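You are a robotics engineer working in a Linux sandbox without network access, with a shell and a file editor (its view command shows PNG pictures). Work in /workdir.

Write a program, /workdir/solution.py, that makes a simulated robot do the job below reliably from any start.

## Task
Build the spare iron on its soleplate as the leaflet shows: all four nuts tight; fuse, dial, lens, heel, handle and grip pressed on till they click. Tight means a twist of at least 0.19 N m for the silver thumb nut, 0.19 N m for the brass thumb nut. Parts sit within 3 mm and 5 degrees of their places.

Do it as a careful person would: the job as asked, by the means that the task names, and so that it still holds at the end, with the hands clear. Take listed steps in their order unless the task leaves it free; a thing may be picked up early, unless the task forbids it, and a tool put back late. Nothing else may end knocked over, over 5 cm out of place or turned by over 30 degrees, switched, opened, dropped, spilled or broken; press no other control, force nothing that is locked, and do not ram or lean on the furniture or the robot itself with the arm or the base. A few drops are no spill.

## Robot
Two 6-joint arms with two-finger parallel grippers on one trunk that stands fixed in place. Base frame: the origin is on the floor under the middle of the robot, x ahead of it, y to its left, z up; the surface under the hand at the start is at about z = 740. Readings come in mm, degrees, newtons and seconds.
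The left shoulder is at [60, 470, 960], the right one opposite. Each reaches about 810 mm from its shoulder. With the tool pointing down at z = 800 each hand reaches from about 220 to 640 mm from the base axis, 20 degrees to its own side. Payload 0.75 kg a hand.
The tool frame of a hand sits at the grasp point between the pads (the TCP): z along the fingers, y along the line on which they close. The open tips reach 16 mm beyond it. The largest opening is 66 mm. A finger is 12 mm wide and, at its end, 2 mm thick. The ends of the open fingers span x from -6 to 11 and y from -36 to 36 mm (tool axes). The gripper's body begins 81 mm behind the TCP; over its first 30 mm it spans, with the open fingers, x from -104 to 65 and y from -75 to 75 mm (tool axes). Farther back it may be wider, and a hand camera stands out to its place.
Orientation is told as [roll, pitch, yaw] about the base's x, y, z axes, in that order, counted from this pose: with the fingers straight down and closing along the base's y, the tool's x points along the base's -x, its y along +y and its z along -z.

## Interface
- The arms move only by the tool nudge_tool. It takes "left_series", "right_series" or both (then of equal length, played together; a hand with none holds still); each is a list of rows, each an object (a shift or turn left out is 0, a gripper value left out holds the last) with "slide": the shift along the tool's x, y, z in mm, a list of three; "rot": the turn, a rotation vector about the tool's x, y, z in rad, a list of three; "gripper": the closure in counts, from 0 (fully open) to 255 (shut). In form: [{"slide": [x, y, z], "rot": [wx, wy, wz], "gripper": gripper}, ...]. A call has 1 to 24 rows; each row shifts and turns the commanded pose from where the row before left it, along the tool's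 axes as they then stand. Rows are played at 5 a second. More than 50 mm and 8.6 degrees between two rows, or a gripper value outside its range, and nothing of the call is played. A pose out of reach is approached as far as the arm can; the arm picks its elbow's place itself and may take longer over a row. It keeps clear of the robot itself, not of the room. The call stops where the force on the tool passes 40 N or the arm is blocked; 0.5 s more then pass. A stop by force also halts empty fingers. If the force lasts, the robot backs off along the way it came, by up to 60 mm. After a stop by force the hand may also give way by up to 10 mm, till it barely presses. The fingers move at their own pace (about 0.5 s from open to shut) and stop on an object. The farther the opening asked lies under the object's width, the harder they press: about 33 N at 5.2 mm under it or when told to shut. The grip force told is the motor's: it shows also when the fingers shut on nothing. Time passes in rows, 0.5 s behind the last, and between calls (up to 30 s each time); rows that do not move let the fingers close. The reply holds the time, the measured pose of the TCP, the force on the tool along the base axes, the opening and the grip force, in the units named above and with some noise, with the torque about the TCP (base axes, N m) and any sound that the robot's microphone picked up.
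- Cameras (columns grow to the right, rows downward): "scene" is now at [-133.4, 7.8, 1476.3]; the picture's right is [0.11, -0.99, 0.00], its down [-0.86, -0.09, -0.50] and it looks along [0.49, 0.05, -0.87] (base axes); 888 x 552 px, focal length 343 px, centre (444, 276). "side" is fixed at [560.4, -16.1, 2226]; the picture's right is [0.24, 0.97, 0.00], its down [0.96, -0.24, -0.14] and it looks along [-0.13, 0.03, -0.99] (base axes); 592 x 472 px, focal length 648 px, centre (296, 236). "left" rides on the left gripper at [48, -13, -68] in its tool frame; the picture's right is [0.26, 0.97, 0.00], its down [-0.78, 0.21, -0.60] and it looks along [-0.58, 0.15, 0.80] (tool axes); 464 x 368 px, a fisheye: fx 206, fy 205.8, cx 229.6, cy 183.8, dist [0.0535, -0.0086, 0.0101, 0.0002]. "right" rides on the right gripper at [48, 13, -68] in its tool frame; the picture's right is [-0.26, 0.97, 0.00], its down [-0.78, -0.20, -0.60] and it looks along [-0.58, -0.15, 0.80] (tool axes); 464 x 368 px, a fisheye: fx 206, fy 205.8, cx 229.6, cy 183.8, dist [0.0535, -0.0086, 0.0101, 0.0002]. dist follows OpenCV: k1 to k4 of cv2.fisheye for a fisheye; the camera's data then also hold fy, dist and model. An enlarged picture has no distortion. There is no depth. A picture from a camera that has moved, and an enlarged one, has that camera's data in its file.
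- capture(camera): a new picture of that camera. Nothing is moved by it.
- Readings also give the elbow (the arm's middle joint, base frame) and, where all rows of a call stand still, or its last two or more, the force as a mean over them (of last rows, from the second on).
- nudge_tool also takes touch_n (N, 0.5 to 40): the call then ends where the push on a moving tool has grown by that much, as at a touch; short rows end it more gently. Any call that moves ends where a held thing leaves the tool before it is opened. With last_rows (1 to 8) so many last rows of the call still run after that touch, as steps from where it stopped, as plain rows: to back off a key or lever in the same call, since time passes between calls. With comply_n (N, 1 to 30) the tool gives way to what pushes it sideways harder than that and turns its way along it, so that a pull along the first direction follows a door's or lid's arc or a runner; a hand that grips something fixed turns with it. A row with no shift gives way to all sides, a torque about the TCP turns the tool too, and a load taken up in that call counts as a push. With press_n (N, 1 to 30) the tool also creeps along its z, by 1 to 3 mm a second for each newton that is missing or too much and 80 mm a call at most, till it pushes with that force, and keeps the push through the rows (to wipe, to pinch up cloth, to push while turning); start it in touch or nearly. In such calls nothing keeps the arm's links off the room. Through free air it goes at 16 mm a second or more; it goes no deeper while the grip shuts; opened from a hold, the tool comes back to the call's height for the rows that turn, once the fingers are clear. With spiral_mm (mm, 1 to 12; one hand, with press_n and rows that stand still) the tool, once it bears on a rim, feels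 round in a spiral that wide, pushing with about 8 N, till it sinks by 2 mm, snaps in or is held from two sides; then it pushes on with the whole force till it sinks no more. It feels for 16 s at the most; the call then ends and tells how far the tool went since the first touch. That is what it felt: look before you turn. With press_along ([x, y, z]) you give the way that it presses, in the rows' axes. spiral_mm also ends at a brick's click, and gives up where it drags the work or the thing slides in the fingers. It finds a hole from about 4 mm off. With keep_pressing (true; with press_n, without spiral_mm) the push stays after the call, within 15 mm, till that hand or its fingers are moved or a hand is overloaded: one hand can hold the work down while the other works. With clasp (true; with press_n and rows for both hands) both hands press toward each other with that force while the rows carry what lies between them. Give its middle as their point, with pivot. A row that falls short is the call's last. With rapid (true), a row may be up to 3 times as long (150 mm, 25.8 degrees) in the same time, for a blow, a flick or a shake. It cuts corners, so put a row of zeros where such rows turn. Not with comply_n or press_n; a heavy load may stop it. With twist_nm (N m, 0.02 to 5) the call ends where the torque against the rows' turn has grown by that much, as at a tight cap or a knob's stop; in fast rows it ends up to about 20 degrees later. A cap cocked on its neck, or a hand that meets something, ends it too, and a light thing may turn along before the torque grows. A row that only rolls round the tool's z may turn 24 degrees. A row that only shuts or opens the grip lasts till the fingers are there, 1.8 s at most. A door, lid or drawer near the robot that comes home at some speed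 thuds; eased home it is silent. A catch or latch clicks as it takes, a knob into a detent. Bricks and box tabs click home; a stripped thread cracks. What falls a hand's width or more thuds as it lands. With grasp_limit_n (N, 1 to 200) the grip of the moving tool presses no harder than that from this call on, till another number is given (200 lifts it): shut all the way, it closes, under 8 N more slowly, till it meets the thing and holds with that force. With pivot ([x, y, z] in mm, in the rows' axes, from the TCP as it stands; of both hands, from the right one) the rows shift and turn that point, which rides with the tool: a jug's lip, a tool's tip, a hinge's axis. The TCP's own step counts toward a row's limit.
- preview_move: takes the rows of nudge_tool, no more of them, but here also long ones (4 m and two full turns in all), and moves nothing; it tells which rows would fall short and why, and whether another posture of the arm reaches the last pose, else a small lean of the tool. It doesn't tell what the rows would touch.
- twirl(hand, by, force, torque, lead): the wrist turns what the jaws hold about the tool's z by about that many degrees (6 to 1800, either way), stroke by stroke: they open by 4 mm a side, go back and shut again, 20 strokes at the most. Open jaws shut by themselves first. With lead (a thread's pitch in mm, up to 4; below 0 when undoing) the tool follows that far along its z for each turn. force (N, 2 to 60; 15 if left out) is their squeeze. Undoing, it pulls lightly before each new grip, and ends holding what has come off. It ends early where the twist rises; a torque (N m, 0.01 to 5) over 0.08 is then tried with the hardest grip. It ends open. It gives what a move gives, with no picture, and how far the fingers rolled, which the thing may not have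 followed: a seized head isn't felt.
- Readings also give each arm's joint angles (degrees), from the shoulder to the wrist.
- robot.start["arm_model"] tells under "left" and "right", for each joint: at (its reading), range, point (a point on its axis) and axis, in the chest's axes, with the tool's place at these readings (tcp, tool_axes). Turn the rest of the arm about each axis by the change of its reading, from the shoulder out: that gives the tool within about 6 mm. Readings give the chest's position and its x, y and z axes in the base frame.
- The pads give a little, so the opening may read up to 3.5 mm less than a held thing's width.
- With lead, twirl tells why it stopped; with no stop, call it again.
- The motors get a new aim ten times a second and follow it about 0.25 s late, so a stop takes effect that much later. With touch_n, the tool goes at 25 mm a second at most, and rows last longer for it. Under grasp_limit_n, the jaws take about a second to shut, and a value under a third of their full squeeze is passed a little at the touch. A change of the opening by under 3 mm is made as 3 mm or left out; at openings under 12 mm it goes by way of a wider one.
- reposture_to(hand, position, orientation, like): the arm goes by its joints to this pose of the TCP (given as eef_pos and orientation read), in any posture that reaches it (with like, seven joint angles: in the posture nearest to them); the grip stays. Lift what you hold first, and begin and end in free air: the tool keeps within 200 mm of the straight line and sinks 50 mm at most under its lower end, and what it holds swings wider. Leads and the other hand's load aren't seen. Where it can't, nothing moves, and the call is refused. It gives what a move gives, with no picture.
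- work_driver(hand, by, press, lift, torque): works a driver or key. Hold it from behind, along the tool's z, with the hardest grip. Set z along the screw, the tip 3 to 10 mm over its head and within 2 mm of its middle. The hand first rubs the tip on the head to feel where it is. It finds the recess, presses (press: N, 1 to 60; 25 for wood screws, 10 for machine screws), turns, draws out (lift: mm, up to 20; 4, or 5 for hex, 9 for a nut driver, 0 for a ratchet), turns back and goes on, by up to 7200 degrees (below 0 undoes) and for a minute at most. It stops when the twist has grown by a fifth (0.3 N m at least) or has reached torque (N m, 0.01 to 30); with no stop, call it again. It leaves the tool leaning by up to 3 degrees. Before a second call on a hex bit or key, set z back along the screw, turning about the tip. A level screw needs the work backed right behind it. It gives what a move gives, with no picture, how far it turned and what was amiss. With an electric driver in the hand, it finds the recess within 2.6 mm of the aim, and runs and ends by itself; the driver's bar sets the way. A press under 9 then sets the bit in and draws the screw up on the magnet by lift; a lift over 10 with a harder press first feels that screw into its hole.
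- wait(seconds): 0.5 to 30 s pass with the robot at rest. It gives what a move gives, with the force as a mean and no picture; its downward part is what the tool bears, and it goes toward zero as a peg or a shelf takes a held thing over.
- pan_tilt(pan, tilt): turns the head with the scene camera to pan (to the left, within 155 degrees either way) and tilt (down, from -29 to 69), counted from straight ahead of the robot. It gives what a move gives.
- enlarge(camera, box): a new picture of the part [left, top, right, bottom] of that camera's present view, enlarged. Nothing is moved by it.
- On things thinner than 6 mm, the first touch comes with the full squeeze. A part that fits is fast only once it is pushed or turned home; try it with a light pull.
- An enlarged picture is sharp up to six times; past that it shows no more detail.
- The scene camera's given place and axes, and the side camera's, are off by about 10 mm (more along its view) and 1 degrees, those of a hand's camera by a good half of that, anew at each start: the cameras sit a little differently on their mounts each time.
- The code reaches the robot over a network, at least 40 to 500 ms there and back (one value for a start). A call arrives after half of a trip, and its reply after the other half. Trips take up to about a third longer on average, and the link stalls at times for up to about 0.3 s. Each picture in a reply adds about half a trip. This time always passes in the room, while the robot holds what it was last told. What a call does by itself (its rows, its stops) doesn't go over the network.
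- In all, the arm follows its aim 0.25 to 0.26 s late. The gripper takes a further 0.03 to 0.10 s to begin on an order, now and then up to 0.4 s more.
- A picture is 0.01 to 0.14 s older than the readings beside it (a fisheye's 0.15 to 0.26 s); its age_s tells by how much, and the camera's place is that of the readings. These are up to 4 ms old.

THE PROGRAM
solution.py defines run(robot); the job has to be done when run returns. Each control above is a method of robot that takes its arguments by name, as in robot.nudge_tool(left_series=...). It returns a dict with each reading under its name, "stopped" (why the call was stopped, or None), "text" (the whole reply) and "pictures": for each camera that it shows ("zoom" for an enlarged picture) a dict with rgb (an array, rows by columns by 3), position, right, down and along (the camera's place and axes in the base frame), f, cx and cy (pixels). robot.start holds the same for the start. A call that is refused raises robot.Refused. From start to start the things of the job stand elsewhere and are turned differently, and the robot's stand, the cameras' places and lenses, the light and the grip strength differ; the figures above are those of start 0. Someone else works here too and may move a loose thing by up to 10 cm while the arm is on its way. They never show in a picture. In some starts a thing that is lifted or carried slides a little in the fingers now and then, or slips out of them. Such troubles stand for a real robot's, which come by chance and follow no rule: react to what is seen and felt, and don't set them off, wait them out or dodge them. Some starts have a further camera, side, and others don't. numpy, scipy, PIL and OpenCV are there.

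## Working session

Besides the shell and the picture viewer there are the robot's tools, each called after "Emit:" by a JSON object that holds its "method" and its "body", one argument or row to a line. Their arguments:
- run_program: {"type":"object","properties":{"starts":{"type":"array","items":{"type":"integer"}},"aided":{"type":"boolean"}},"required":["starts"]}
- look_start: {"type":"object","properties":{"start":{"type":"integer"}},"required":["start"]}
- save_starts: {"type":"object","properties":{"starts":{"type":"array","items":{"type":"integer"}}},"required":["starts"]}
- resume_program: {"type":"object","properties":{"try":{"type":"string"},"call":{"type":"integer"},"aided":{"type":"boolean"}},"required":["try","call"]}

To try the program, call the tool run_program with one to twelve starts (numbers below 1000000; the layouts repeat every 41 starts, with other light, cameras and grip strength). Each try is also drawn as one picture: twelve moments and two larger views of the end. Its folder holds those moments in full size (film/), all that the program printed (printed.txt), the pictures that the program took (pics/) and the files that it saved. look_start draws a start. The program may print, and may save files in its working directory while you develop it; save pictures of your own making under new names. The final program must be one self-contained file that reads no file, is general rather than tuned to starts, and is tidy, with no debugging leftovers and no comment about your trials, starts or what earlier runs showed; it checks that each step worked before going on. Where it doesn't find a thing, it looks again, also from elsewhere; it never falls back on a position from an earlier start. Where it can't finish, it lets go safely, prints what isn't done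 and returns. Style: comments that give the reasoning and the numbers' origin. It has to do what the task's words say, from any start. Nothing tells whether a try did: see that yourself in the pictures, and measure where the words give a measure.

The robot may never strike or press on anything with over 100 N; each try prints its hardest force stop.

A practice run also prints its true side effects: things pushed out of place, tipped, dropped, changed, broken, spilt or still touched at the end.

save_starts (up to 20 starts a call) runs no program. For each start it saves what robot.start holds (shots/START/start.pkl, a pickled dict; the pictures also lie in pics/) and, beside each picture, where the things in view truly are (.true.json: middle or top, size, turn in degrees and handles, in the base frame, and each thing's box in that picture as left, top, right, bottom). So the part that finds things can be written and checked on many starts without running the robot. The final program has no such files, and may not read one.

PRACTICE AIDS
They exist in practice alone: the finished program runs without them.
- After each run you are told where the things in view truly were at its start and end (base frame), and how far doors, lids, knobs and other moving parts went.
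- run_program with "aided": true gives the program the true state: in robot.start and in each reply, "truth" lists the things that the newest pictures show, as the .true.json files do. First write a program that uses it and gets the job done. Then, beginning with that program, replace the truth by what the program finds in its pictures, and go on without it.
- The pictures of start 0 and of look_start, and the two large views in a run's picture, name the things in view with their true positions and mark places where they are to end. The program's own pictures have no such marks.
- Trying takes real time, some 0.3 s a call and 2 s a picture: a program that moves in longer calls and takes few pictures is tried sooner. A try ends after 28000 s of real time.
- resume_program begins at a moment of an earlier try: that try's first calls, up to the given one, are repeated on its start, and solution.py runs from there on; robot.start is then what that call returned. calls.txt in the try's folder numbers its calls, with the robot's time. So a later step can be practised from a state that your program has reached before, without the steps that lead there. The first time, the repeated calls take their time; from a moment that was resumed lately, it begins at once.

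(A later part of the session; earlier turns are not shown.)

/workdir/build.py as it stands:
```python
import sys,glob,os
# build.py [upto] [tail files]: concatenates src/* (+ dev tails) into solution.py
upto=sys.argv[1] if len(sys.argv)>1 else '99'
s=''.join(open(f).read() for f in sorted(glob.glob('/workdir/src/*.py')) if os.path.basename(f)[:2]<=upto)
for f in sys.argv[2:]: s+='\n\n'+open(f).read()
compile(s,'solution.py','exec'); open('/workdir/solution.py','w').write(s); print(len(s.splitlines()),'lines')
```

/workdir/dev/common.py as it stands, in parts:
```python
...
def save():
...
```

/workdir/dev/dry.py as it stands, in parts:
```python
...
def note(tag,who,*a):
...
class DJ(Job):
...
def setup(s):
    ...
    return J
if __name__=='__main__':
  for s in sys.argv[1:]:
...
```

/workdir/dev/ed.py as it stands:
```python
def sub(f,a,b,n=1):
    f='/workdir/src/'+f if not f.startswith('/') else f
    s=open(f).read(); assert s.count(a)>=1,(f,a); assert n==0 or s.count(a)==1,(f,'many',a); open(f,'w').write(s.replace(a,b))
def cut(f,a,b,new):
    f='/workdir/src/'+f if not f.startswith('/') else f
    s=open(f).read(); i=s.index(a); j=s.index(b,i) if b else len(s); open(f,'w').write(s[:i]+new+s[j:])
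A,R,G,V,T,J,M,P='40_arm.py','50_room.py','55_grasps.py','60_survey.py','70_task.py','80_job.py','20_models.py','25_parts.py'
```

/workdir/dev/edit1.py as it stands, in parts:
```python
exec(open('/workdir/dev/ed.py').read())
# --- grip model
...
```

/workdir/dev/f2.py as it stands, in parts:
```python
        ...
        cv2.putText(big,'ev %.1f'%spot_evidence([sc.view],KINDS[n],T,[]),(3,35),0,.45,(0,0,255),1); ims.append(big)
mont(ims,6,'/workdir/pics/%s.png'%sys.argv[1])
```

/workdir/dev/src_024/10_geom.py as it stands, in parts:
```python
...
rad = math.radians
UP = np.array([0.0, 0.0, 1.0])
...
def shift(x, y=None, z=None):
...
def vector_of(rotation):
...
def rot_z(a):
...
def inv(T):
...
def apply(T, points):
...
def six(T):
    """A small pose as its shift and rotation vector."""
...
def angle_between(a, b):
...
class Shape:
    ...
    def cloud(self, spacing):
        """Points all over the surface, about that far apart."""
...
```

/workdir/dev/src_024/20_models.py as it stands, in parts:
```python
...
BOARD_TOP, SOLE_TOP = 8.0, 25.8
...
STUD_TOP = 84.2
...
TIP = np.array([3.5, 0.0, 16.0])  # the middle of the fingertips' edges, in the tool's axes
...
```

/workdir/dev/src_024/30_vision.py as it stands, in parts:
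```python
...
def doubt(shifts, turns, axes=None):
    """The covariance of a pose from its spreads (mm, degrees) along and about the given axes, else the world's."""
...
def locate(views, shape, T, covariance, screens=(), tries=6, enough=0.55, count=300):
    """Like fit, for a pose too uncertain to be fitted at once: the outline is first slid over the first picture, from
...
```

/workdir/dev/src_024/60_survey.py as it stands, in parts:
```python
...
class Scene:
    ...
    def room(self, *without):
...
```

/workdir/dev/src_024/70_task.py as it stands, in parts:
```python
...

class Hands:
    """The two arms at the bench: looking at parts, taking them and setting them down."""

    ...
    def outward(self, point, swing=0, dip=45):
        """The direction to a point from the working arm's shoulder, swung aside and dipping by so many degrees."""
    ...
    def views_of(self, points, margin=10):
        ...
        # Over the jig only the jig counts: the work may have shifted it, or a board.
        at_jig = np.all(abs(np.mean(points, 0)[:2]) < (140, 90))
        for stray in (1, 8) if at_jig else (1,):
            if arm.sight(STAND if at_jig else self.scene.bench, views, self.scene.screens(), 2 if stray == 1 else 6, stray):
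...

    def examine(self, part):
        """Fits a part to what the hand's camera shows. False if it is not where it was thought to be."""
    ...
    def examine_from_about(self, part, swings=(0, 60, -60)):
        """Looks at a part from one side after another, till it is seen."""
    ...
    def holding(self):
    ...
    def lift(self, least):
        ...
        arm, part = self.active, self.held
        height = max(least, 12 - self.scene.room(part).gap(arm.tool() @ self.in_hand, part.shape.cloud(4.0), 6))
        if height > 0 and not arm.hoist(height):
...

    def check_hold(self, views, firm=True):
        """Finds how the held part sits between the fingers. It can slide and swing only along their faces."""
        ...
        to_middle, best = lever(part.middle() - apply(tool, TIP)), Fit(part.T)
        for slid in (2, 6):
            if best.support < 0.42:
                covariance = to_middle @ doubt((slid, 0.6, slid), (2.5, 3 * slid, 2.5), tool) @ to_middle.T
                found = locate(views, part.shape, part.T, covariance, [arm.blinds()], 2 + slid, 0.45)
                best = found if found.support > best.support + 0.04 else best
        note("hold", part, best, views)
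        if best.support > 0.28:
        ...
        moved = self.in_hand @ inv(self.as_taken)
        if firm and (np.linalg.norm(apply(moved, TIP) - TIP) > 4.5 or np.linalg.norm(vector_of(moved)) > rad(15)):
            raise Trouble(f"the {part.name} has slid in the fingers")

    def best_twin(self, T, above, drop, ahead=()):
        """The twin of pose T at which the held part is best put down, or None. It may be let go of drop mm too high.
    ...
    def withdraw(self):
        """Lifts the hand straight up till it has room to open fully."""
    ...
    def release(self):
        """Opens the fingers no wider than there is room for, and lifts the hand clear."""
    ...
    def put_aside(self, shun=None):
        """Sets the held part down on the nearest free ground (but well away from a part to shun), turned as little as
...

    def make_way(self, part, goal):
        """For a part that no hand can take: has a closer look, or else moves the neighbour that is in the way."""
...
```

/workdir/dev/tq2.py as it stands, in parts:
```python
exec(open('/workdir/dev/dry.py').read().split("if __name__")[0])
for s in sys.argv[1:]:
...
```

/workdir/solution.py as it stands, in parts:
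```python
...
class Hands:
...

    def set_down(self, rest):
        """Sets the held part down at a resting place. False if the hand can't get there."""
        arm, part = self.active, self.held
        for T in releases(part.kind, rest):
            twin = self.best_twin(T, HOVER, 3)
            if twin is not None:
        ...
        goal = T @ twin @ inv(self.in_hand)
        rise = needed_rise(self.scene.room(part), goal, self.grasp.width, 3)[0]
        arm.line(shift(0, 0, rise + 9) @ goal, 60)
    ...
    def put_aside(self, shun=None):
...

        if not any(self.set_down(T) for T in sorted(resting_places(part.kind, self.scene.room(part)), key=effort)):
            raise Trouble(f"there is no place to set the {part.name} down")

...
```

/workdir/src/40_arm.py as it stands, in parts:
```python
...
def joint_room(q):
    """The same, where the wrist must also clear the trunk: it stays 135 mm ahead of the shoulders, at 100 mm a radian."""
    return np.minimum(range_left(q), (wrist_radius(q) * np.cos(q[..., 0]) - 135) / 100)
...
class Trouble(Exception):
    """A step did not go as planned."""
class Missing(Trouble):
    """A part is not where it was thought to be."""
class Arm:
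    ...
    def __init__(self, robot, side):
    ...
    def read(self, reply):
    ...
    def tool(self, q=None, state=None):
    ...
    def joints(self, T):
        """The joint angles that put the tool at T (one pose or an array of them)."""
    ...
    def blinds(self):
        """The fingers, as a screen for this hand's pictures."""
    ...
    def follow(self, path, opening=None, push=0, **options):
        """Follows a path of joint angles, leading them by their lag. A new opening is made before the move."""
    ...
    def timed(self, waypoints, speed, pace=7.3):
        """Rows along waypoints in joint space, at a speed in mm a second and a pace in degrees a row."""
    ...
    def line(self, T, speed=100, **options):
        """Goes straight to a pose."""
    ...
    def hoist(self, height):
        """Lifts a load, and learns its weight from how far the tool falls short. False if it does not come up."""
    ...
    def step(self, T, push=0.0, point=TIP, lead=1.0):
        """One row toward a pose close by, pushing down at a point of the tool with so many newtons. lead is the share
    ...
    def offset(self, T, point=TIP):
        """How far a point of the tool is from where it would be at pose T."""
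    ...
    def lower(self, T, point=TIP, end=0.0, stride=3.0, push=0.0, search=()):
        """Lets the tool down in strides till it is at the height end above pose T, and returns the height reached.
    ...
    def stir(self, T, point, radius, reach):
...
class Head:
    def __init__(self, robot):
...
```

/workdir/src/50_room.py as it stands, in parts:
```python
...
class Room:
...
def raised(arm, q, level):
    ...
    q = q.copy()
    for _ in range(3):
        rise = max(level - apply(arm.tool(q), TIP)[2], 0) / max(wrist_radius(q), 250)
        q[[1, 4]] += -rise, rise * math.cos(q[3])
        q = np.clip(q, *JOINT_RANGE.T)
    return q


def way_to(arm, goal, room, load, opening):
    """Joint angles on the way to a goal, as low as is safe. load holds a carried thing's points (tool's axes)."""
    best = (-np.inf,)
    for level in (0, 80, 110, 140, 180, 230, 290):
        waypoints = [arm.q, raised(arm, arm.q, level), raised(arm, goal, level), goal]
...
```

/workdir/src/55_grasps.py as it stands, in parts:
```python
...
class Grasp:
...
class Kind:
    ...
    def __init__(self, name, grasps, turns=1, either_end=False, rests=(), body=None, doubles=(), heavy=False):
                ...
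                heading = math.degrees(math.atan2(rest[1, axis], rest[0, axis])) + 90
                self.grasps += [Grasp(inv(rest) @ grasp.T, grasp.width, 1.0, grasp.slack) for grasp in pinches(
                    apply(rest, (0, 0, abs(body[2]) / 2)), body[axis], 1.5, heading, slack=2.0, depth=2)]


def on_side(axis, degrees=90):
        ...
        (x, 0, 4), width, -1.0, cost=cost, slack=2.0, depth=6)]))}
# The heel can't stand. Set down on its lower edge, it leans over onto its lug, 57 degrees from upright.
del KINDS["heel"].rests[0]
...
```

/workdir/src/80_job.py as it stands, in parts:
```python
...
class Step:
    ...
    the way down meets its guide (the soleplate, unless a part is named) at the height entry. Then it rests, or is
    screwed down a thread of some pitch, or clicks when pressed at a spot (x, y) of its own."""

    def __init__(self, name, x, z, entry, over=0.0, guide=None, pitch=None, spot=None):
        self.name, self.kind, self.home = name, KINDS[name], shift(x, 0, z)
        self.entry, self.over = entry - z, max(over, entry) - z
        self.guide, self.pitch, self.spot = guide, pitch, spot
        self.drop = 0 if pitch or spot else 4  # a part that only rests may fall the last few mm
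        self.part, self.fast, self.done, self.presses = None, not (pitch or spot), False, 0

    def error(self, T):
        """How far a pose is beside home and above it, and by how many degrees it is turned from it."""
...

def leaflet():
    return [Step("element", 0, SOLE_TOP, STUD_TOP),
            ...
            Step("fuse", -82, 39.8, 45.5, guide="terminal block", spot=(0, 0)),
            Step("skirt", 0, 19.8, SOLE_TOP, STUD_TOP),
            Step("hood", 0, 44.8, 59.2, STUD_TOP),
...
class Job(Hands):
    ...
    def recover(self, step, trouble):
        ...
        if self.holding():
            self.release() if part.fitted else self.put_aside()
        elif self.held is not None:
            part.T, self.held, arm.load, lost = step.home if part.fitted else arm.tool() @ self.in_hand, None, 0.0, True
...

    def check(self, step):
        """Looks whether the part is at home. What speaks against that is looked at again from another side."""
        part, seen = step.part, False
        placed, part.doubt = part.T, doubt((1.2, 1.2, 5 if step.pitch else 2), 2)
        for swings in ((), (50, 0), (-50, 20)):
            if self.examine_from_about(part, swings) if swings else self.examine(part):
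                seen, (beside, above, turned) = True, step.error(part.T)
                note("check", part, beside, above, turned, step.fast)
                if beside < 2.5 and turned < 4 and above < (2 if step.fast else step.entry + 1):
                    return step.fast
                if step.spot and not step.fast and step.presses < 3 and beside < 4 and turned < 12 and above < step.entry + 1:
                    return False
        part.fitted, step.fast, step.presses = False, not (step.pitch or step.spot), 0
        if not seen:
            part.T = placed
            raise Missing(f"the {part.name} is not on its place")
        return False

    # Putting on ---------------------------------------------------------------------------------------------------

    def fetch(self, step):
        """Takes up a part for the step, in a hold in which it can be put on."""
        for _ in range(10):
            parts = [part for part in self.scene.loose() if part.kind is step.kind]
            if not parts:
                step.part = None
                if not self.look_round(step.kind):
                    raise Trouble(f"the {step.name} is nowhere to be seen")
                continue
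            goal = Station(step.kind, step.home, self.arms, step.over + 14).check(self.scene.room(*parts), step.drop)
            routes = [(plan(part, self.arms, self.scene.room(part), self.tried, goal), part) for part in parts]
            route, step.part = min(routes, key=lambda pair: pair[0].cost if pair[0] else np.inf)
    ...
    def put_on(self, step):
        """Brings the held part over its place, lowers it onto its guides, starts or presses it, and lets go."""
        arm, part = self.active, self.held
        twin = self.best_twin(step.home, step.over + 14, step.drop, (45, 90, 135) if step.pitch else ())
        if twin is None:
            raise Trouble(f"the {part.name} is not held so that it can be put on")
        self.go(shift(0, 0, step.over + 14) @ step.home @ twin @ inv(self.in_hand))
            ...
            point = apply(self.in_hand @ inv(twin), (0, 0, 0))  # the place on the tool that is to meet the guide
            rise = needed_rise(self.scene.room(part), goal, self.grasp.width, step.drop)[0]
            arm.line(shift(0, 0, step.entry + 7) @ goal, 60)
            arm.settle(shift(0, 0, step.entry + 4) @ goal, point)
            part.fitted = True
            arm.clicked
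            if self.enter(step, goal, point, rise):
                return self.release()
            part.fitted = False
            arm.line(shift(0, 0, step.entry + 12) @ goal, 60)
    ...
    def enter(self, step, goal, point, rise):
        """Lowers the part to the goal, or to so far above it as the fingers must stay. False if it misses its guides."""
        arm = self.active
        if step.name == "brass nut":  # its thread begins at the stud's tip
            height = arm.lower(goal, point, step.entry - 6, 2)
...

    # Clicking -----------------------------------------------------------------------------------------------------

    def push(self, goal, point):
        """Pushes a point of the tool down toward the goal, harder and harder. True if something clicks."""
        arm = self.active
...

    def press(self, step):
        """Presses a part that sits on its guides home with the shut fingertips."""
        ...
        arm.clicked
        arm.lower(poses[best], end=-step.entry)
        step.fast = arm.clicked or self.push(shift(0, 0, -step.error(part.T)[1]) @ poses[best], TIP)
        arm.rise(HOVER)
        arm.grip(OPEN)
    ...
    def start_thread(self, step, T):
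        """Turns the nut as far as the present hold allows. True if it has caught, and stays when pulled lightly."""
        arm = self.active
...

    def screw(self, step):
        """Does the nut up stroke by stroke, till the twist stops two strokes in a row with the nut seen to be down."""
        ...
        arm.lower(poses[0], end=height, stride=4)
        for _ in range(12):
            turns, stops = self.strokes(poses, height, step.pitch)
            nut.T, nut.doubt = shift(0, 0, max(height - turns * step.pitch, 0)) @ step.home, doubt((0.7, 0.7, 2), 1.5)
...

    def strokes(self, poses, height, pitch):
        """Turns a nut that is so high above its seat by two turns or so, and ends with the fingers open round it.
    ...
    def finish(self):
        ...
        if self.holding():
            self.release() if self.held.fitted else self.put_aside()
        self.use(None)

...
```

```bash
cd /workdir && cat > dev/edit2.py <<'EOF'
exec(open('/workdir/dev/ed.py').read())
# --- holds
sub(T,'''        for slid in (2, 6):
            if best.support < 0.42:
                covariance = to_middle @ doubt((slid, 0.6, slid), (2.5, 3 * slid, 2.5), tool) @ to_middle.T
                found = locate(views, part.shape, part.T, covariance, [arm.blinds()], 2 + slid, 0.45)
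                best = found if found.support > best.support + 0.04 else best
''','''        for slid in (2, 6):
            if best.support < 0.42:
                covariance = to_middle @ doubt((slid, 0.6, slid), (2.5, 3 * slid, 2.5), tool) @ to_middle.T
                found = locate(views, part.shape, part.T, covariance, [arm.blinds()], 2 + slid, 0.45)
                best = found if found.support > best.support + 0.12 else best
''')
sub(T,'''        if firm and (np.linalg.norm(apply(moved, TIP) - TIP) > 4.5 or np.linalg.norm(vector_of(moved)) > rad(15)):
            raise Trouble(f"the {part.name} has slid in the fingers")
''','''        slid = apply(moved, TIP) - TIP  # the fingers lap a part by 6 mm or more, so it has less room to slide out than aside
        if firm and (slid[2] > 5 or np.linalg.norm(slid) > 10 or np.linalg.norm(vector_of(moved)) > rad(25)):
            raise Trouble(f"the {part.name} has slid in the fingers")
''')
cut(T,'''        height = max(least, 12 - self.scene''','''    def check_hold''','''        for _ in range(3):
            height = max(least, 12 - self.scene.room(part).gap(arm.tool() @ self.in_hand, part.shape.cloud(4.0), 6))
            if height <= 0 or arm.hoist(height):
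                return
            if not part.kind.heavy or is_at_jig(part.middle()):
                break
            # What the shoulder can't raise at full stretch, it can after sliding it nearer.
            arm.line(shift(-30 * self.outward(part.middle(), 0, 0)) @ arm.tool(), 40)
        raise Trouble(f"the {part.name} does not come up")

''')
sub(T,'''        at_jig = np.all(abs(np.mean(points, 0)[:2]) < (140, 90))
''','''        at_jig = is_at_jig(np.mean(points, 0))
''')
sub(T,'''class Hands:
''','''def is_at_jig(point):
    return abs(point[0]) < 140 and abs(point[1]) < 90


class Hands:
''')
sub(T,'''    def make_way(self''','''    def let_go(self):
        """Frees the hand. A part that is not on its guides is put aside or, failing that, straight down."""
        if not self.held.fitted:
            try:
                return self.put_aside()
            except Trouble:
                if not self.holding():
                    raise
            arm = self.active
            gap = self.scene.room(self.held).gap(arm.tool() @ self.in_hand, self.held.shape.cloud(4.0), 0)
            arm.lower(arm.tool(), end=-gap, stride=6)
            self.held.doubt = doubt(6, 10)
        self.release()

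    def make_way(self''')
# --- job
sub(J,'''            self.release() if part.fitted else self.put_aside()
''','''            self.let_go()
''')
sub(J,'''            self.release() if self.held.fitted else self.put_aside()
''','''            self.let_go()
''')
sub(J,'''    def __init__(self, name, x, z, entry, over=0.0, guide=None, pitch=None, spot=None):''','''    def __init__(self, name, x, z, entry, over=0.0, guide=None, pitch=None, spot=None, snag=3.0):''')
sub(J,'''        self.guide, self.pitch, self.spot = guide, pitch, spot
''','''        self.guide, self.pitch, self.spot, self.snag = guide, pitch, spot, snag + 2 * bool(spot)
''')
sub(J,'''screwed down a thread of some pitch, or clicks when pressed at a spot (x, y) of its own."""''','''screwed down a thread of some pitch, or stops 2 mm short till it is pressed at a spot (x, y) of its own, and clicks.
    If it stays higher than it should by more than snag, it is caught on an edge."""''')
sub(J,'''Step("skirt", 0, 19.8, SOLE_TOP, STUD_TOP),''','''Step("skirt", 0, 19.8, SOLE_TOP, STUD_TOP, snag=1.4),  # it can ride on the soleplate's 2 mm step''')
cut(J,'''    def error(self, T):''','''def leaflet''','''    def twin(self, T):
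        """The twin of a pose that is turned most like home."""
        twins = T @ self.kind.twins
        return twins[np.trace(inv(self.home) @ twins, axis1=1, axis2=2).argmax()]

    def error(self, T):
        """How far a pose is beside home and above it, and by how many degrees it is turned from it."""
        off = inv(self.home) @ self.twin(T)
        middle = apply(off, self.kind.shape.middle) - self.kind.shape.middle
        turned = angle_between(off[:3, 2], UP) if self.kind.round else np.linalg.norm(vector_of(off))
        return np.hypot(*middle[:2]), middle[2], math.degrees(turned)


''')
cut(J,'''    def check(self, step):''','''    # Putting on''','''    def check(self, step):
        """Whether the step is done. A click proves it. Otherwise the part has to be seen at home, and what speaks
        against that is looked at again from another side. A part that is not on its guides counts as loose again."""
        part, seen = step.part, False
        if step.spot and any(arm.clicked for arm in self.arms):
            note("clicked", part, *step.error(part.T), apply(step.twin(part.T), (0, 0, 0)) - step.home[:3, 3])
            part.T = step.twin(part.T)
            part.T[2] = step.home[2]
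            part.T[:3, :3] = rot_z(math.atan2(part.T[1, 0], part.T[0, 0]))[:3, :3]
            return True
        placed, part.doubt = part.T, doubt((1.2, 1.2, 5 if step.pitch else 2), 2)
        # From where the hand let go, the camera sees too little of the largest parts.
        for swings in ((0, 25) if part.shape.radius > 90 else (), (50, 0), (-50, 20)):
            if self.examine_from_about(part, swings) if swings else self.examine(part):
                seen, (beside, above, turned) = True, step.error(part.T)
                note("check", part, beside, above, turned, step.tight)
                if step.spot:
                    if step.presses < 3 and beside < 4 and turned < 12 and above < step.entry + 1:
                        return False
                elif beside < 3 and turned < 4.5:
                    if step.pitch and not step.tight and above < step.entry + 1:
                        return False
                    if above < 2.2:
                        return True
        part.fitted, step.tight, step.presses = False, False, 0
        if not seen:
            part.T = placed
            raise Missing(f"the {part.name} is not on its place")
        return False

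''')
sub(J,'''        self.part, self.fast, self.done, self.presses = None, not (pitch or spot), False, 0''','''        self.part, self.tight, self.done, self.presses = None, False, False, 0''')
sub(J,'''        arm, part = self.active, self.held
        twin = self.best_twin(step.home''','''        arm, part = self.active, self.held
        for either in self.arms:
            either.clicked = False
        twin = self.best_twin(step.home''')
sub(J,'''            rise = needed_rise(self.scene.room(part), goal, self.grasp.width, step.drop)[0]
''','''            room = self.scene.room(part)
            rise = max(needed_rise(room, goal, self.grasp.width, step.drop)[0], min(-room.hand_gap(goal, arm.width, 1), step.drop))
''')
sub(J,'''            part.fitted = True
            arm.clicked
''','''            part.fitted = True
''')
cut(J,'''        arm = self.active
        if step.name == "brass nut":  # its''','''    # Clicking''','''        arm, radius = self.active, step.kind.shape.radius
        if step.name == "brass nut":  # its thread begins at the stud's tip
            height = arm.lower(goal, point, step.entry - 6, 2)
        else:
            entered = max(step.entry - (2.5 if step.spot else 4), rise + 1)
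            height = arm.lower(goal, point, entered - 0.8, 2.5, 7, SEARCH)
            note("entry", step, height, step.entry, arm.offset(goal, point), rise)
            if height > entered + 1:
                arm.stir(goal, point, radius, 2.2)
                height = arm.lower(goal, point, entered - 0.8, 2.5)
                note("stirred in", step, height)
            if height > entered + 1:
                return False
            height = arm.lower(goal, point, rise - 0.5, 6 if step.entry > 20 else 3)
        for reach in () if step.pitch else (1.5, 2.2, 3.0):
            if height > rise + step.snag:
                note("snag", step, height, rise)
                arm.stir(goal, point, radius, reach)
                height = arm.lower(goal, point, rise - 0.5)
        note("seat", step, height, rise, arm.offset(goal, point))
        if step.pitch:
            self.start_thread(step, shift(0, 0, height) @ goal)
        # A push through a hold that is off to one side would tip the part; it is then pressed from above instead.
        elif step.spot and np.hypot(*(apply(inv(self.in_hand), TIP)[:2] - step.spot)) < 25:
            self.push(goal, point)
        return True

''')
cut(J,'''        """Pushes a point of the tool down toward''','''    def press(''','''        """Pushes a point of the tool down toward the goal, harder and harder, till something clicks."""
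        arm = self.active
        # The task gives 6 to 24 N for such fits. The reading holds up to 8 N of friction, and shows about half of each
        # newton that is asked for.
        for force in range(12, 80, 8):
            if arm.clicked:
                break
            height = arm.offset(goal, point)[2]
            stopped = arm.step(shift(0, 0, height - 1) @ goal, force, point, lead=0.5)
            note("push", "", force, arm.offset(goal, point), arm.force, stopped, arm.clicked)
            if stopped or arm.force[2] > 32 or arm.offset(goal, point)[2] < -5:
                break

''')
sub(J,'''        arm.clicked
        arm.lower(poses[best], end=-step.entry)
        step.fast = arm.clicked or self.push(shift(0, 0, -step.error(part.T)[1]) @ poses[best], TIP)
''','''        arm.lower(poses[best], end=-step.entry)
        self.push(shift(0, 0, -step.error(part.T)[1]) @ poses[best], TIP)
''')
cut(J,'''        """Turns the nut as far as the present hold''','''    def screw(''','''        """Turns the nut as far as the present hold allows, pushing lightly, so that it catches before it is let go of."""
        arm = self.active
        poses = step.home @ ROUND @ inv(step.home) @ T
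        count = self.arcs(arm, poses, self.scene.room(step.part))[0]
        note("start", step, count * 5)
        if count:
            arm.follow(arm.timed(arm.joints(poses[:count + 1]), 150), push=4)

''')
cut(J,'''        for _ in range(12):
            turns, stops''','''    def strokes(''','''        turned_when_down = 0.0
        for _ in range(14):
            turns, stops = self.strokes(poses, height, step.pitch)
            nut.T, nut.doubt = shift(0, 0, max(height - turns * step.pitch, 0)) @ step.home, doubt((0.7, 0.7, 2), 1.5)
            if not self.examine(nut):
                break
            before, height = height, max(step.error(nut.T)[1], 0)
            note("screwed", step, turns, stops, height, before - height)
            # A weak grip slips on a nut that is tight, before the twist is felt.
            turned_when_down += turns * (max(before, height) < 1)
            step.tight = height < 2.2 if stops == 2 else turned_when_down > 4
            if step.tight or stops == 2 or before - height < 0.3 * turns * step.pitch and height > 1:
                break
        self.withdraw()

''')
EOF
python3 dev/edit2.py && cat dev/dv.py | head -30 && grep -n "fast" src/*.py
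```

```text
# dev helpers: loads src/*.py up to a given prefix
import glob,os,pickle,json,sys,time
def _load(upto='99'):
    for f in sorted(glob.glob('/workdir/src/*.py')):
        if os.path.basename(f)[:2]<=upto: exec(compile(open(f).read(),f,'exec'),globals())
_load(os.environ.get('UPTO','99'))
from PIL import Image
np.set_printoptions(suppress=True,precision=2,linewidth=200)
sys.path.insert(0,'/workdir')
from mont import mont
def loadpic(path):
    d=json.load(open(path[:-4]+'.json')); d['rgb']=np.array(Image.open(path).convert('RGB')); return d
def draw(view,items,screens=(),scale=1,img=None,count=1500,color=(255,0,255)):
    if img is None: img=cv2.resize(view.rgb,None,fx=scale,fy=scale,interpolation=cv2.INTER_CUBIC)
    for k,(sh,T) in enumerate(items):
        E=Edges(view,sh,T,list(screens)+[it for j,it in enumerate(items) if j!=k],count)
        if not len(E): continue
        p=(E.p+0.5)*scale-0.5
        for q in np.round(p).astype(int):
            if 0<=q[0]<img.shape[1] and 0<=q[1]<img.shape[0]: img[q[1],q[0]]=color
    return img
def rectify(views,x0,x1,y0,y1,z,res=4,T=np.eye(4),grid=10):
    # top view in frame T: columns +x, rows -y
    xs=x0+(np.arange(int((x1-x0)*res))+.5)/res; ys=y1-(np.arange(int((y1-y0)*res))+.5)/res
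    X,Y=np.meshgrid(xs,ys); P=apply(T,np.dstack([X,Y,np.full_like(X,z)]))
    out=np.zeros((*X.shape,3),np.uint8)
    for v in views:
        p=v.project(P).astype(np.float32); ok=v.inside(p,0)
        out[ok]=cv2.remap(v.rgb,p,None,cv2.INTER_CUBIC)[ok]
    if grid:
```

```bash
cd /workdir && cat > dev/edit3.py <<'EOF'
exec(open('/workdir/dev/ed.py').read())
cut(J,'''    def check(self, step):''','''        placed, part.doubt =''','''    def check(self, step):
        """Whether the step is done: the part has clicked, or is tight, or, if it only rests, is seen at home. One that
        three looks from different sides do not show on its guides counts as loose again."""
        part, seen = step.part, False
        if step.tight or step.spot and any(arm.clicked for arm in self.arms):
            note("clicked", part, *step.error(part.T), apply(step.twin(part.T), (0, 0, 0)) - step.home[:3, 3])
            T = step.twin(part.T)
            part.T = shift(*T[:2, 3], step.home[2, 3]) @ rot_z(math.atan2(T[1, 0], T[0, 0]))
            return True
''')
cut(J,'''                if step.spot:
                    if step.presses''','''        if not seen:''','''                if step.spot or step.pitch:  # ready to be pressed or screwed
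                    if step.presses < 3 and beside < 4 and turned < 12 and above < step.entry + 1:
                        return False
                elif beside < 3 and turned < 4.5 and above < 2.2:
                    return True
        part.fitted, step.presses = False, 0
''')
sub(J,"beside, above, turned, step.tight)","beside, above, turned)")
EOF
python3 dev/edit3.py && export OMP_NUM_THREADS=1 OPENBLAS_NUM_THREADS=1 && (time python3 dev/dry.py 22 7 11 37 21) 2>&1 | tail -20
```

```text
22 jig [530. -11.] 1828s 715 calls cpu 15: pressu x2 c5.0; silver l115/27; silver r125/34; brass  l125/34; brass  r125/34; heel x2; lens x2
7 jig [479. 142.] 1563s 628 calls cpu 20: insula c3.4; silver l180/0; silver l180/0; skirt x2; brass  x2 l180/0; brass  l180/0; heel FAIL(['t1380 TROUBLE heel no hand can get at the heel']); dial x2
11 jig [ 530. -111.] 1790s 705 calls cpu 24: elemen x2; insula x2; pressu x2; silver r125/20; silver r180/0; termin c3.9; thermo x2; spacer x2; fuse x2; brass  r140/34; brass  r180/0; heel FAIL(['t1631 TROUBLE heel no hand can get at the heel']); grip c3.5
37 jig [530. -11.] 1730s 666 calls cpu 18: pressu x2 c4.8; silver l115/27; silver r125/34; terminal block FAIL(['t645 TROUBLE terminal block no hand can get at the terminal block']); fuse c4.1; brass  l125/34; brass  r125/34; heel x2 c2.9
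21 jig [530. -11.] 1756s 685 calls cpu 14: pressu x2 c5.0; silver l115/27; silver r125/34; brass  l125/34; brass  r125/34; heel x2 c2.6

real	1m31.104s
user	1m29.871s
sys	0m0.654s
```

```bash
cd /workdir && export OMP_NUM_THREADS=1 OPENBLAS_NUM_THREADS=1 && cat > dev/hm.py <<'EOF'
import sys
sys.argv=[sys.argv[0]]+sys.argv[1:]
src=open('/workdir/dev/dry.py').read().split("if __name__")[0]; exec(src)
ims=[]
for a in sys.argv[2:]:
    s,name=a.split(':'); J=setup(s); room=J.scene.room()
    p=[p for p in J.scene.parts if p.name==name][0]; m=p.middle()
    print(s,name,m.round(),p.T[:3,:3].round(2).tolist(),'shoulders',[apply(a.base,a.shoulder[:3,3]).round() for a in J.arms])
    H=room.heights; cx,cy=room.cells(m); h=np.pad(H,200)[cx:cx+400,cy:cy+400].T[::-1]
    im=cv2.applyColorMap(np.clip((h+1)*3.5,0,255).astype(np.uint8),cv2.COLORMAP_TURBO)[...,::-1].copy()
    cv2.putText(im,a,(4,14),0,.5,(255,255,255),1); ims.append(im)
Image.fromarray(np.hstack(ims)).save('/workdir/pics/%s.png'%sys.argv[1])
EOF
python3 dev/hm.py h1 7:heel 11:heel "37:terminal block"
```

```text
7 heel [297. 251.  17.] [[-0.25, -0.88, -0.4], [0.47, -0.47, 0.75], [-0.85, 0.0, 0.53]] shoulders [array([-325., -421.,  220.]), array([ 615., -416.,  220.])]
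11 heel [297. 275.  17.] [[0.08, -0.99, 0.13], [0.51, 0.15, 0.85], [-0.86, -0.0, 0.51]] shoulders [array([-581., -470.,  220.]), array([ 359., -469.,  220.])]
37 terminal block [-136.  104.    9.] [[-0.07, -0.06, 1.0], [-0.0, 1.0, 0.06], [-1.0, 0.0, -0.07]] shoulders [array([-481., -470.,  220.]), array([ 459., -470.,  220.])]
```

View /workdir/pics/h1.png

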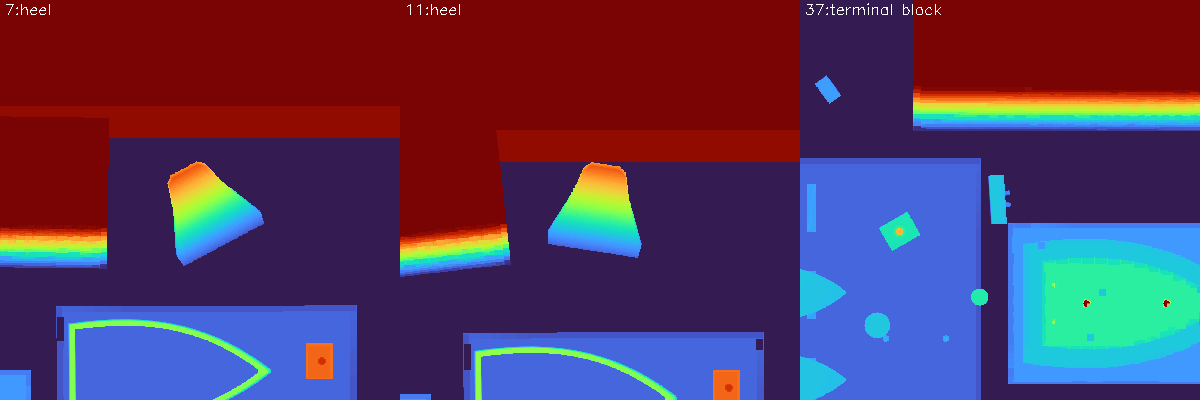

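```bash
cd /workdir && export OMP_NUM_THREADS=1 OPENBLAS_NUM_THREADS=1 && cat > dev/edit4.py <<'EOF'
exec(open('/workdir/dev/ed.py').read())
sub(G,'''                self.grasps += [Grasp(inv(rest) @ grasp.T, grasp.width, 1.0, grasp.slack) for grasp in pinches(
                    apply(rest, (0, 0, abs(body[2]) / 2)), body[axis], 1.5, heading, slack=2.0, depth=2)]

''','''                self.take_lying(rest, (0, 0, abs(body[2]) / 2), body[axis], heading)

    def take_lying(self, rest, at, width, heading, cost=1.0):
        """Adds grasps about a point of the part for when it lies in one of its rests."""
        self.grasps += [Grasp(inv(rest) @ grasp.T, width, cost, 2.0)
                        for grasp in pinches(apply(rest, at), width, 1.5, heading, depth=2)]

''')
sub(G,'''# The heel can't stand.''','''# Between its faces, the terminal block can be taken only beside its pins.
for end in (-17, 17):
    KINDS["terminal block"].take_lying(KINDS["terminal block"].rests[1], (0, end, 7), 14, 90, 2.5)
# The heel can't stand.''')
EOF
python3 dev/edit4.py && python3 dev/dry.py 37 30; grep -n -B12 -A6 "no place" runs/024_start22/notes.txt | cut -c1-170 | head -60
```

```text
37 jig [530. -11.] 1796s 702 calls cpu 17: pressu x2 c4.8; silver l115/27; silver r125/34; termin x2; fuse c4.1; brass  l125/34; brass  r125/34; heel x2 c2.9
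30 jig [479.  93.] 1766s 744 calls cpu 19: silver l180/0; silver l180/0; termin x2; skirt x2; hood c2.9; brass  l180/0; brass  l180/0; heel x7 TROUBLE heel the heel is not held so that it can be put on TROUBLE heel the heel is not held so that it can be put on; handle c2.8
110-#294 t329 l hold grip [30] sup 0.76 n600 step [-1.8 -0.5 -0.5] [ 2.1 -1.3  0.4]
111-#294 t329 l guide grip [31] sup 0.33 n4 step [0.  0.1 0. ] [ 0.  -0.   0.1]
112-#316 t347 l entry grip 3.9 5.2 [-2.8  0.2  3.9] 0.0
113-#320 t349 l sight  0.7 195 [ 0.  -0.1  0.7] [ 0.  -0.1  0.1] 0.5
114-#320 t349 l hold grip [32] sup 0.77 n600 step [-0.7 -0.3  0.4] [ 2.7 -0.3  0.2]
115-#320 t349 l guide grip [33] sup 0.57 n150 step [0.  0.3 0. ] [-0.  -0.  -0.4]
116-#343 t368 l entry grip 5.0 5.2 [-1.9  0.8  5. ] 0.0
117-#347 t369 l sight  0.8 137 [0.6 0.6 1. ] [ 0.1 -0.2  0.2] 1.4
118-#347 t369 l hold grip [34] sup 0.75 n600 step [-0.5  0.5  0.4] [-0.7 -0.1  0. ]
119-#347 t369 l guide grip [35] sup 0.56 n152 step [0.1 0.  0. ] [ 0. -0.  0.]
120-#369 t387 l entry grip 4.8 5.2 [-3.  -0.2  4.8] 0.0
121-#370 t388 l TROUBLE grip the grip does not go on
122:#371 t389 l TROUBLE grip there is no place to set the grip down
123:#371 t389 l TROUBLE grip there is no place to set the grip down
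124:#371 t389 l TROUBLE grip there is no place to set the grip down
125:#371 t389 l TROUBLE grip there is no place to set the grip down
126:#371 t389 l TROUBLE grip there is no place to set the grip down
127:#371 t389 l TROUBLE grip there is no place to set the grip down
128:#371 t389 l TROUBLE grip there is no place to set the grip down
129:#371 t389 l TROUBLE grip there is no place to set the grip down
130:#371 t389 l TROUBLE grip there is no place to set the grip down
131:#371 t389 l TROUBLE grip there is no place to set the grip down
132:#371 t389 l TROUBLE grip there is no place to set the grip down
133:#371 t389 l TROUBLE grip there is no place to set the grip down
134:#371 t389 l TROUBLE grip there is no place to set the grip down
135:#371 t389 l FAILED grip the grip could not be fitted: there is no place to set the grip down
136:#371 t389 l STOP  Trouble('there is no place to set the grip down')
137:#371 t389 l STOP  Trouble('there is no place to set the grip down')
```

```bash
cd /workdir && export OMP_NUM_THREADS=1 OPENBLAS_NUM_THREADS=1 && V=1 python3 dev/dry.py 30 | grep -i "heel" | cut -c1-200 | head -40; cat > /tmp/t1.py <<'EOF'
src=open('/workdir/dev/dry.py').read().split("if __name__")[0]; exec(src)
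J=setup(22); p=[p for p in J.scene.parts if p.name=='grip'][0]; kind=p.kind
room=J.scene.room(p); places=list(resting_places(kind,room)); print(len(places),[T[:3,3].round().tolist() for T in places[:20]])
for gi in (25,24,10,3):
    g=kind.grasps[gi]; print(gi,g.T.round(2).tolist())
    for arm in J.arms:
        poses=np.array([T@g.T for T in places]); r,c=needed_rise(room,poses,g.width,3); s=strain(arm,poses,HOVER,0)
        print(arm.side,np.isfinite(s).sum(),r[np.isfinite(s)].round(1))
EOF
python3 /tmp/t1.py
```

```text
t1378 route heel 6.4 1 0 [ -61. -165.   27.]
t1400 grasp heel -0.5 [-0. -0. -1.] 58.0 [-4. 50. 77. 59. 71. 57.]
t1402 width heel 36 36
t1422 route heel 2.1 0 6 False
t1444 grasp heel -0.5 [-0. -0. -1.] 58.0 [ -68.   58.   69.   33.  100. -148.]
t1446 width heel 36 36
t1447 TROUBLE heel the heel is not held so that it can be put on
t1459 route heel 3.6 0 6 False
t1471 grasp heel -0.5 [-0. -0. -1.] 58.0 [ -73.   51.   85.   44.   86. -145.]
t1473 width heel 36 36
t1474 TROUBLE heel the heel is not held so that it can be put on
t1485 route heel 5.1 0 6 False
t1497 grasp heel -0.5 [-0. -0. -1.] 58.0 [ -73.   51.   85.   44.   86. -145.]
t1499 width heel 36 36
t1500 TROUBLE heel the heel is not held so that it can be put on
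t1511 route heel 6.6 0 6 False
t1523 grasp heel -0.5 [-0. -0. -1.] 58.0 [ -73.   51.   85.   44.   86. -145.]
t1525 width heel 36 36
t1527 TROUBLE heel the heel is not held so that it can be put on
t1538 route heel 7.8 0 0 [-519. -110.   27.]
t1550 grasp heel -0.5 [-0. -0. -1.] 58.0 [ -67.   39.   95.   33.   68. -137.]
t1552 width heel 36 36
t1572 route heel 2.0 0 6 False
t1585 grasp heel -0.5 [ 0. -0. -1.] 58.0 [ 47.  46.  97. -35.  85. 155.]
t1586 width heel 36 36
t1608 entry heel 5.7 9.0 [0. 0. 6.] 0.0
t1610 seat heel -0.3 0.0 [ 0.  0. -0.]
t1613 clicked heel 0.0 0.0 0.0 [0. 0. 0.]
30 jig [479.  93.] 1766s 744 calls cpu 19: silver l180/0; silver l180/0; termin x2; skirt x2; hood c2.9; brass  l180/0; brass  l180/0; heel x7 TROUBLE heel the heel is not held so that it can be put o
40 [[27.0, -165.0, 0.0], [-33.0, -165.0, 0.0], [87.0, -165.0, 0.0], [25.0, -156.0, 0.0], [-35.0, -156.0, 0.0], [85.0, -156.0, 0.0], [534.0, -87.0, 0.0], [-506.0, -87.0, 0.0], [525.0, -83.0, 0.0], [-515.0, -83.0, 0.0], [385.0, 17.0, 8.0], [-525.0, -83.0, 0.0], [506.0, 63.0, 0.0], [-534.0, -87.0, 0.0], [-25.0, -156.0, 0.0], [-85.0, -156.0, 0.0], [35.0, -156.0, 0.0], [-27.0, -165.0, 0.0], [-87.0, -165.0, 0.0], [33.0, -165.0, 0.0]]
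25 [[0.75, 0.0, 0.66, -34.64], [0.0, -1.0, 0.0, -0.0], [0.66, 0.0, -0.75, 12.06], [0.0, 0.0, 0.0, 1.0]]
left 16 [ 1.6 18.9  1.6  1.6  5.8  1.6  1.6 17.9  9.8  8.7  1.6 18.1 18.1  1.6  6.7  1.6]
right 16 [ 1.6  1.6  1.6 24.4 33.1  1.6 57.6  1.6  1.6 57.2 12.5 18.1 31.9  1.6  1.6  1.6]
24 [[-0.75, 0.0, 0.66, -29.36], [0.0, 1.0, 0.0, 0.0], [-0.66, 0.0, -0.75, 16.65], [0.0, 0.0, 0.0, 1.0]]
left 15 [1.4 1.4 1.4 1.4 1.4 1.4 1.4 1.4 1.4 1.4 1.9 1.9 1.4 1.4 1.4]
right 16 [ 1.4  1.4  1.4  1.4 34.1  1.4  1.4 34.9  1.4  1.4 37.7  1.9  1.4  1.4  1.4  1.4]
10 [[-0.94, 0.0, -0.34, -15.44], [0.0, 1.0, 0.0, 0.0], [0.34, 0.0, -0.94, 14.55], [0.0, 0.0, 0.0, 1.0]]
left 21 [1.6 1.6 1.6 1.6 1.6 1.6 1.6 1.6 1.6 1.6 1.6 1.6 1.6 1.6 1.6 1.6 1.6 1.6 1.6 1.6 1.6]
right 23 [1.6 1.6 6.7 1.6 1.6 6.7 1.6 1.6 1.6 1.6 1.6 1.6 1.6 1.6 1.6 1.6 1.6 1.6 1.6 1.6 1.6 1.6 1.6]
3 [[0.67, 0.0, -0.74, -14.88], [0.0, -1.0, 0.0, -0.0], [-0.74, -0.0, -0.67, 16.02], [0.0, 0.0, 0.0, 1.0]]
left 12 [7.4 1.4 1.4 1.4 7.4 1.4 1.4 7.4 1.4 1.4 1.4 1.4]
right 10 [ 1.4  1.4 55.5  1.4  1.4 58.2  1.4  1.4  1.4  1.4]
```

```bash
cd /workdir && export OMP_NUM_THREADS=1 OPENBLAS_NUM_THREADS=1 && cat > /tmp/t2.py <<'EOF'
src=open('/workdir/dev/dry.py').read().split("if __name__")[0]; exec(src)
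J=setup(30)
_bt=Job.best_twin
def bt(s,T,above,drop,ahead=()):
    r=_bt(s,T,above,drop,ahead)
    if r is None and s.held.name=='heel' and s.step.name=='heel' and T is s.step.home:
        arm=s.active; poses=T@s.held.kind.twins@inv(s.in_hand); room=s.scene.room(s.held)
        print(six(inv(s.grasp.T)@inv(s.in_hand)),needed_rise(room,poses,s.grasp.width,drop),strain(arm,poses,above,0),np.degrees(arm.joints(poses)),np.degrees(arm.joints(shift(0,0,above)@poses)))
        P=(T@s.grasp.T)[None]; print(needed_rise(room,P,s.grasp.width,drop),strain(arm,P,above),room.hand_gap(P,44),room.hand_gap(poses,44),room.gap(P,BODY_POINTS,8))
        raise SystemExit
    return r
DJ.best_twin=bt
for st in J.steps:
    J.step=st; J.do(st)
EOF
python3 /tmp/t2.py
```

```text
[-5.72  0.12 -4.98  0.    0.01 -0.  ] (array([0.]), array([0.])) [inf] [[-45.15  65.41  31.35  24.16 107.99  46.07]] [[-45.15  63.12  25.38  25.55 115.49  49.8 ]]
(array([0.]), array([0.])) [1.1] [1.09] [2.06] [24.85]
```

```bash
cd /workdir && export OMP_NUM_THREADS=1 OPENBLAS_NUM_THREADS=1 && cat > dev/edit5.py <<'EOF'
exec(open('/workdir/dev/ed.py').read())
sub(T,'''    def set_down(self, rest):
        """Sets the held part down at a resting place. False if the hand can't get there."""''','''    def set_down(self, rest, drop=3):
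        """Sets the held part down at a resting place, from drop mm above it at most. False if the hand can't get there."""''')
sub(T,"twin = self.best_twin(T, HOVER, 3)","twin = self.best_twin(T, HOVER, drop)")
sub(T,"goal, self.grasp.width, 3)[0]","goal, self.grasp.width, drop)[0]")
sub(T,'''        if not any(self.set_down(T) for T in sorted(resting_places(part.kind, self.scene.room(part)), key=effort)):
''','''        places = sorted(resting_places(part.kind, self.scene.room(part)), key=effort)
        if not any(self.set_down(T, drop) for drop in (3, 9) for T in places):
''')
EOF
python3 dev/edit5.py && cp dev/plans.py dev/plans_024.py && cat > dev/plans.py <<'EOF'
E,I,P,S,B,T,SP,F,SK,H,BR,HE,L,D,HA,G='element','insulator','pressure plate','silver nut','terminal block','thermostat','spacer','fuse','skirt','hood','brass nut','heel','lens','dial','handle','grip'
LIMIT=2700
PLANS={}
EOF
python3 dev/dry.py 0 && python3 build.py 99 dev/common.py dev/note.py dev/plans.py dev/e15.py && python3 -m pyflakes solution.py 2>&1 | head; cat dev/common.py | head -50
```

```text
0 jig [480.  39.] 1631s 654 calls cpu 13: pressu x2; silver l180/0; silver l125/20; brass  l180/0; brass  r125/34; heel x2 c2.6
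2658 lines
python3.13: No module named pyflakes
import os,pickle,time
np.set_printoptions(suppress=True,precision=2,linewidth=200)
START=int(os.getcwd().split('start')[-1]) if 'start' in os.getcwd() else -1
LOG=[]
def keep(tag,v,**k):
    ok,buf=cv2.imencode('.png',v.rgb)
    LOG.append(dict(tag=tag,png=buf,T=v.T.copy(),f=v.f,centre=v.centre,dist=v.dist,gains=v.gains,q=getattr(v,'q',None),**k))
def save():
    pickle.dump(LOG,open('log.pkl','wb'))
class Spy:
    def __init__(s,robot):
        s.r=robot; s.start=robot.start; s.Refused=robot.Refused; s.f=open('spy.txt','w'); s.n=0; s.truth={}; s.note(robot.start)
    def note(s,r):
        t=r.get('truth')
        if t:
            for x in (t if isinstance(t,list) else t.get('things',[])): s.truth[(x['name'],tuple(x['centre']))]=x
    def __getattr__(s,name):
        def call(**k):
            r=getattr(s.r,name)(**k); s.n+=1; s.note(r)
            s.f.write('#%d %s %s\n'%(s.n,name,{a:(len(b) if a.endswith('series') else b) for a,b in k.items()}))
            if name not in('capture','enlarge'): s.f.write('   '+' | '.join(l for l in r['text'].splitlines() if not l.startswith(('chest','head pan')) and not any(w in l for w in('_elbow','_orientation','_eef_pos')))[:900]+'\n')
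            s.f.flush(); return r
        return call
```

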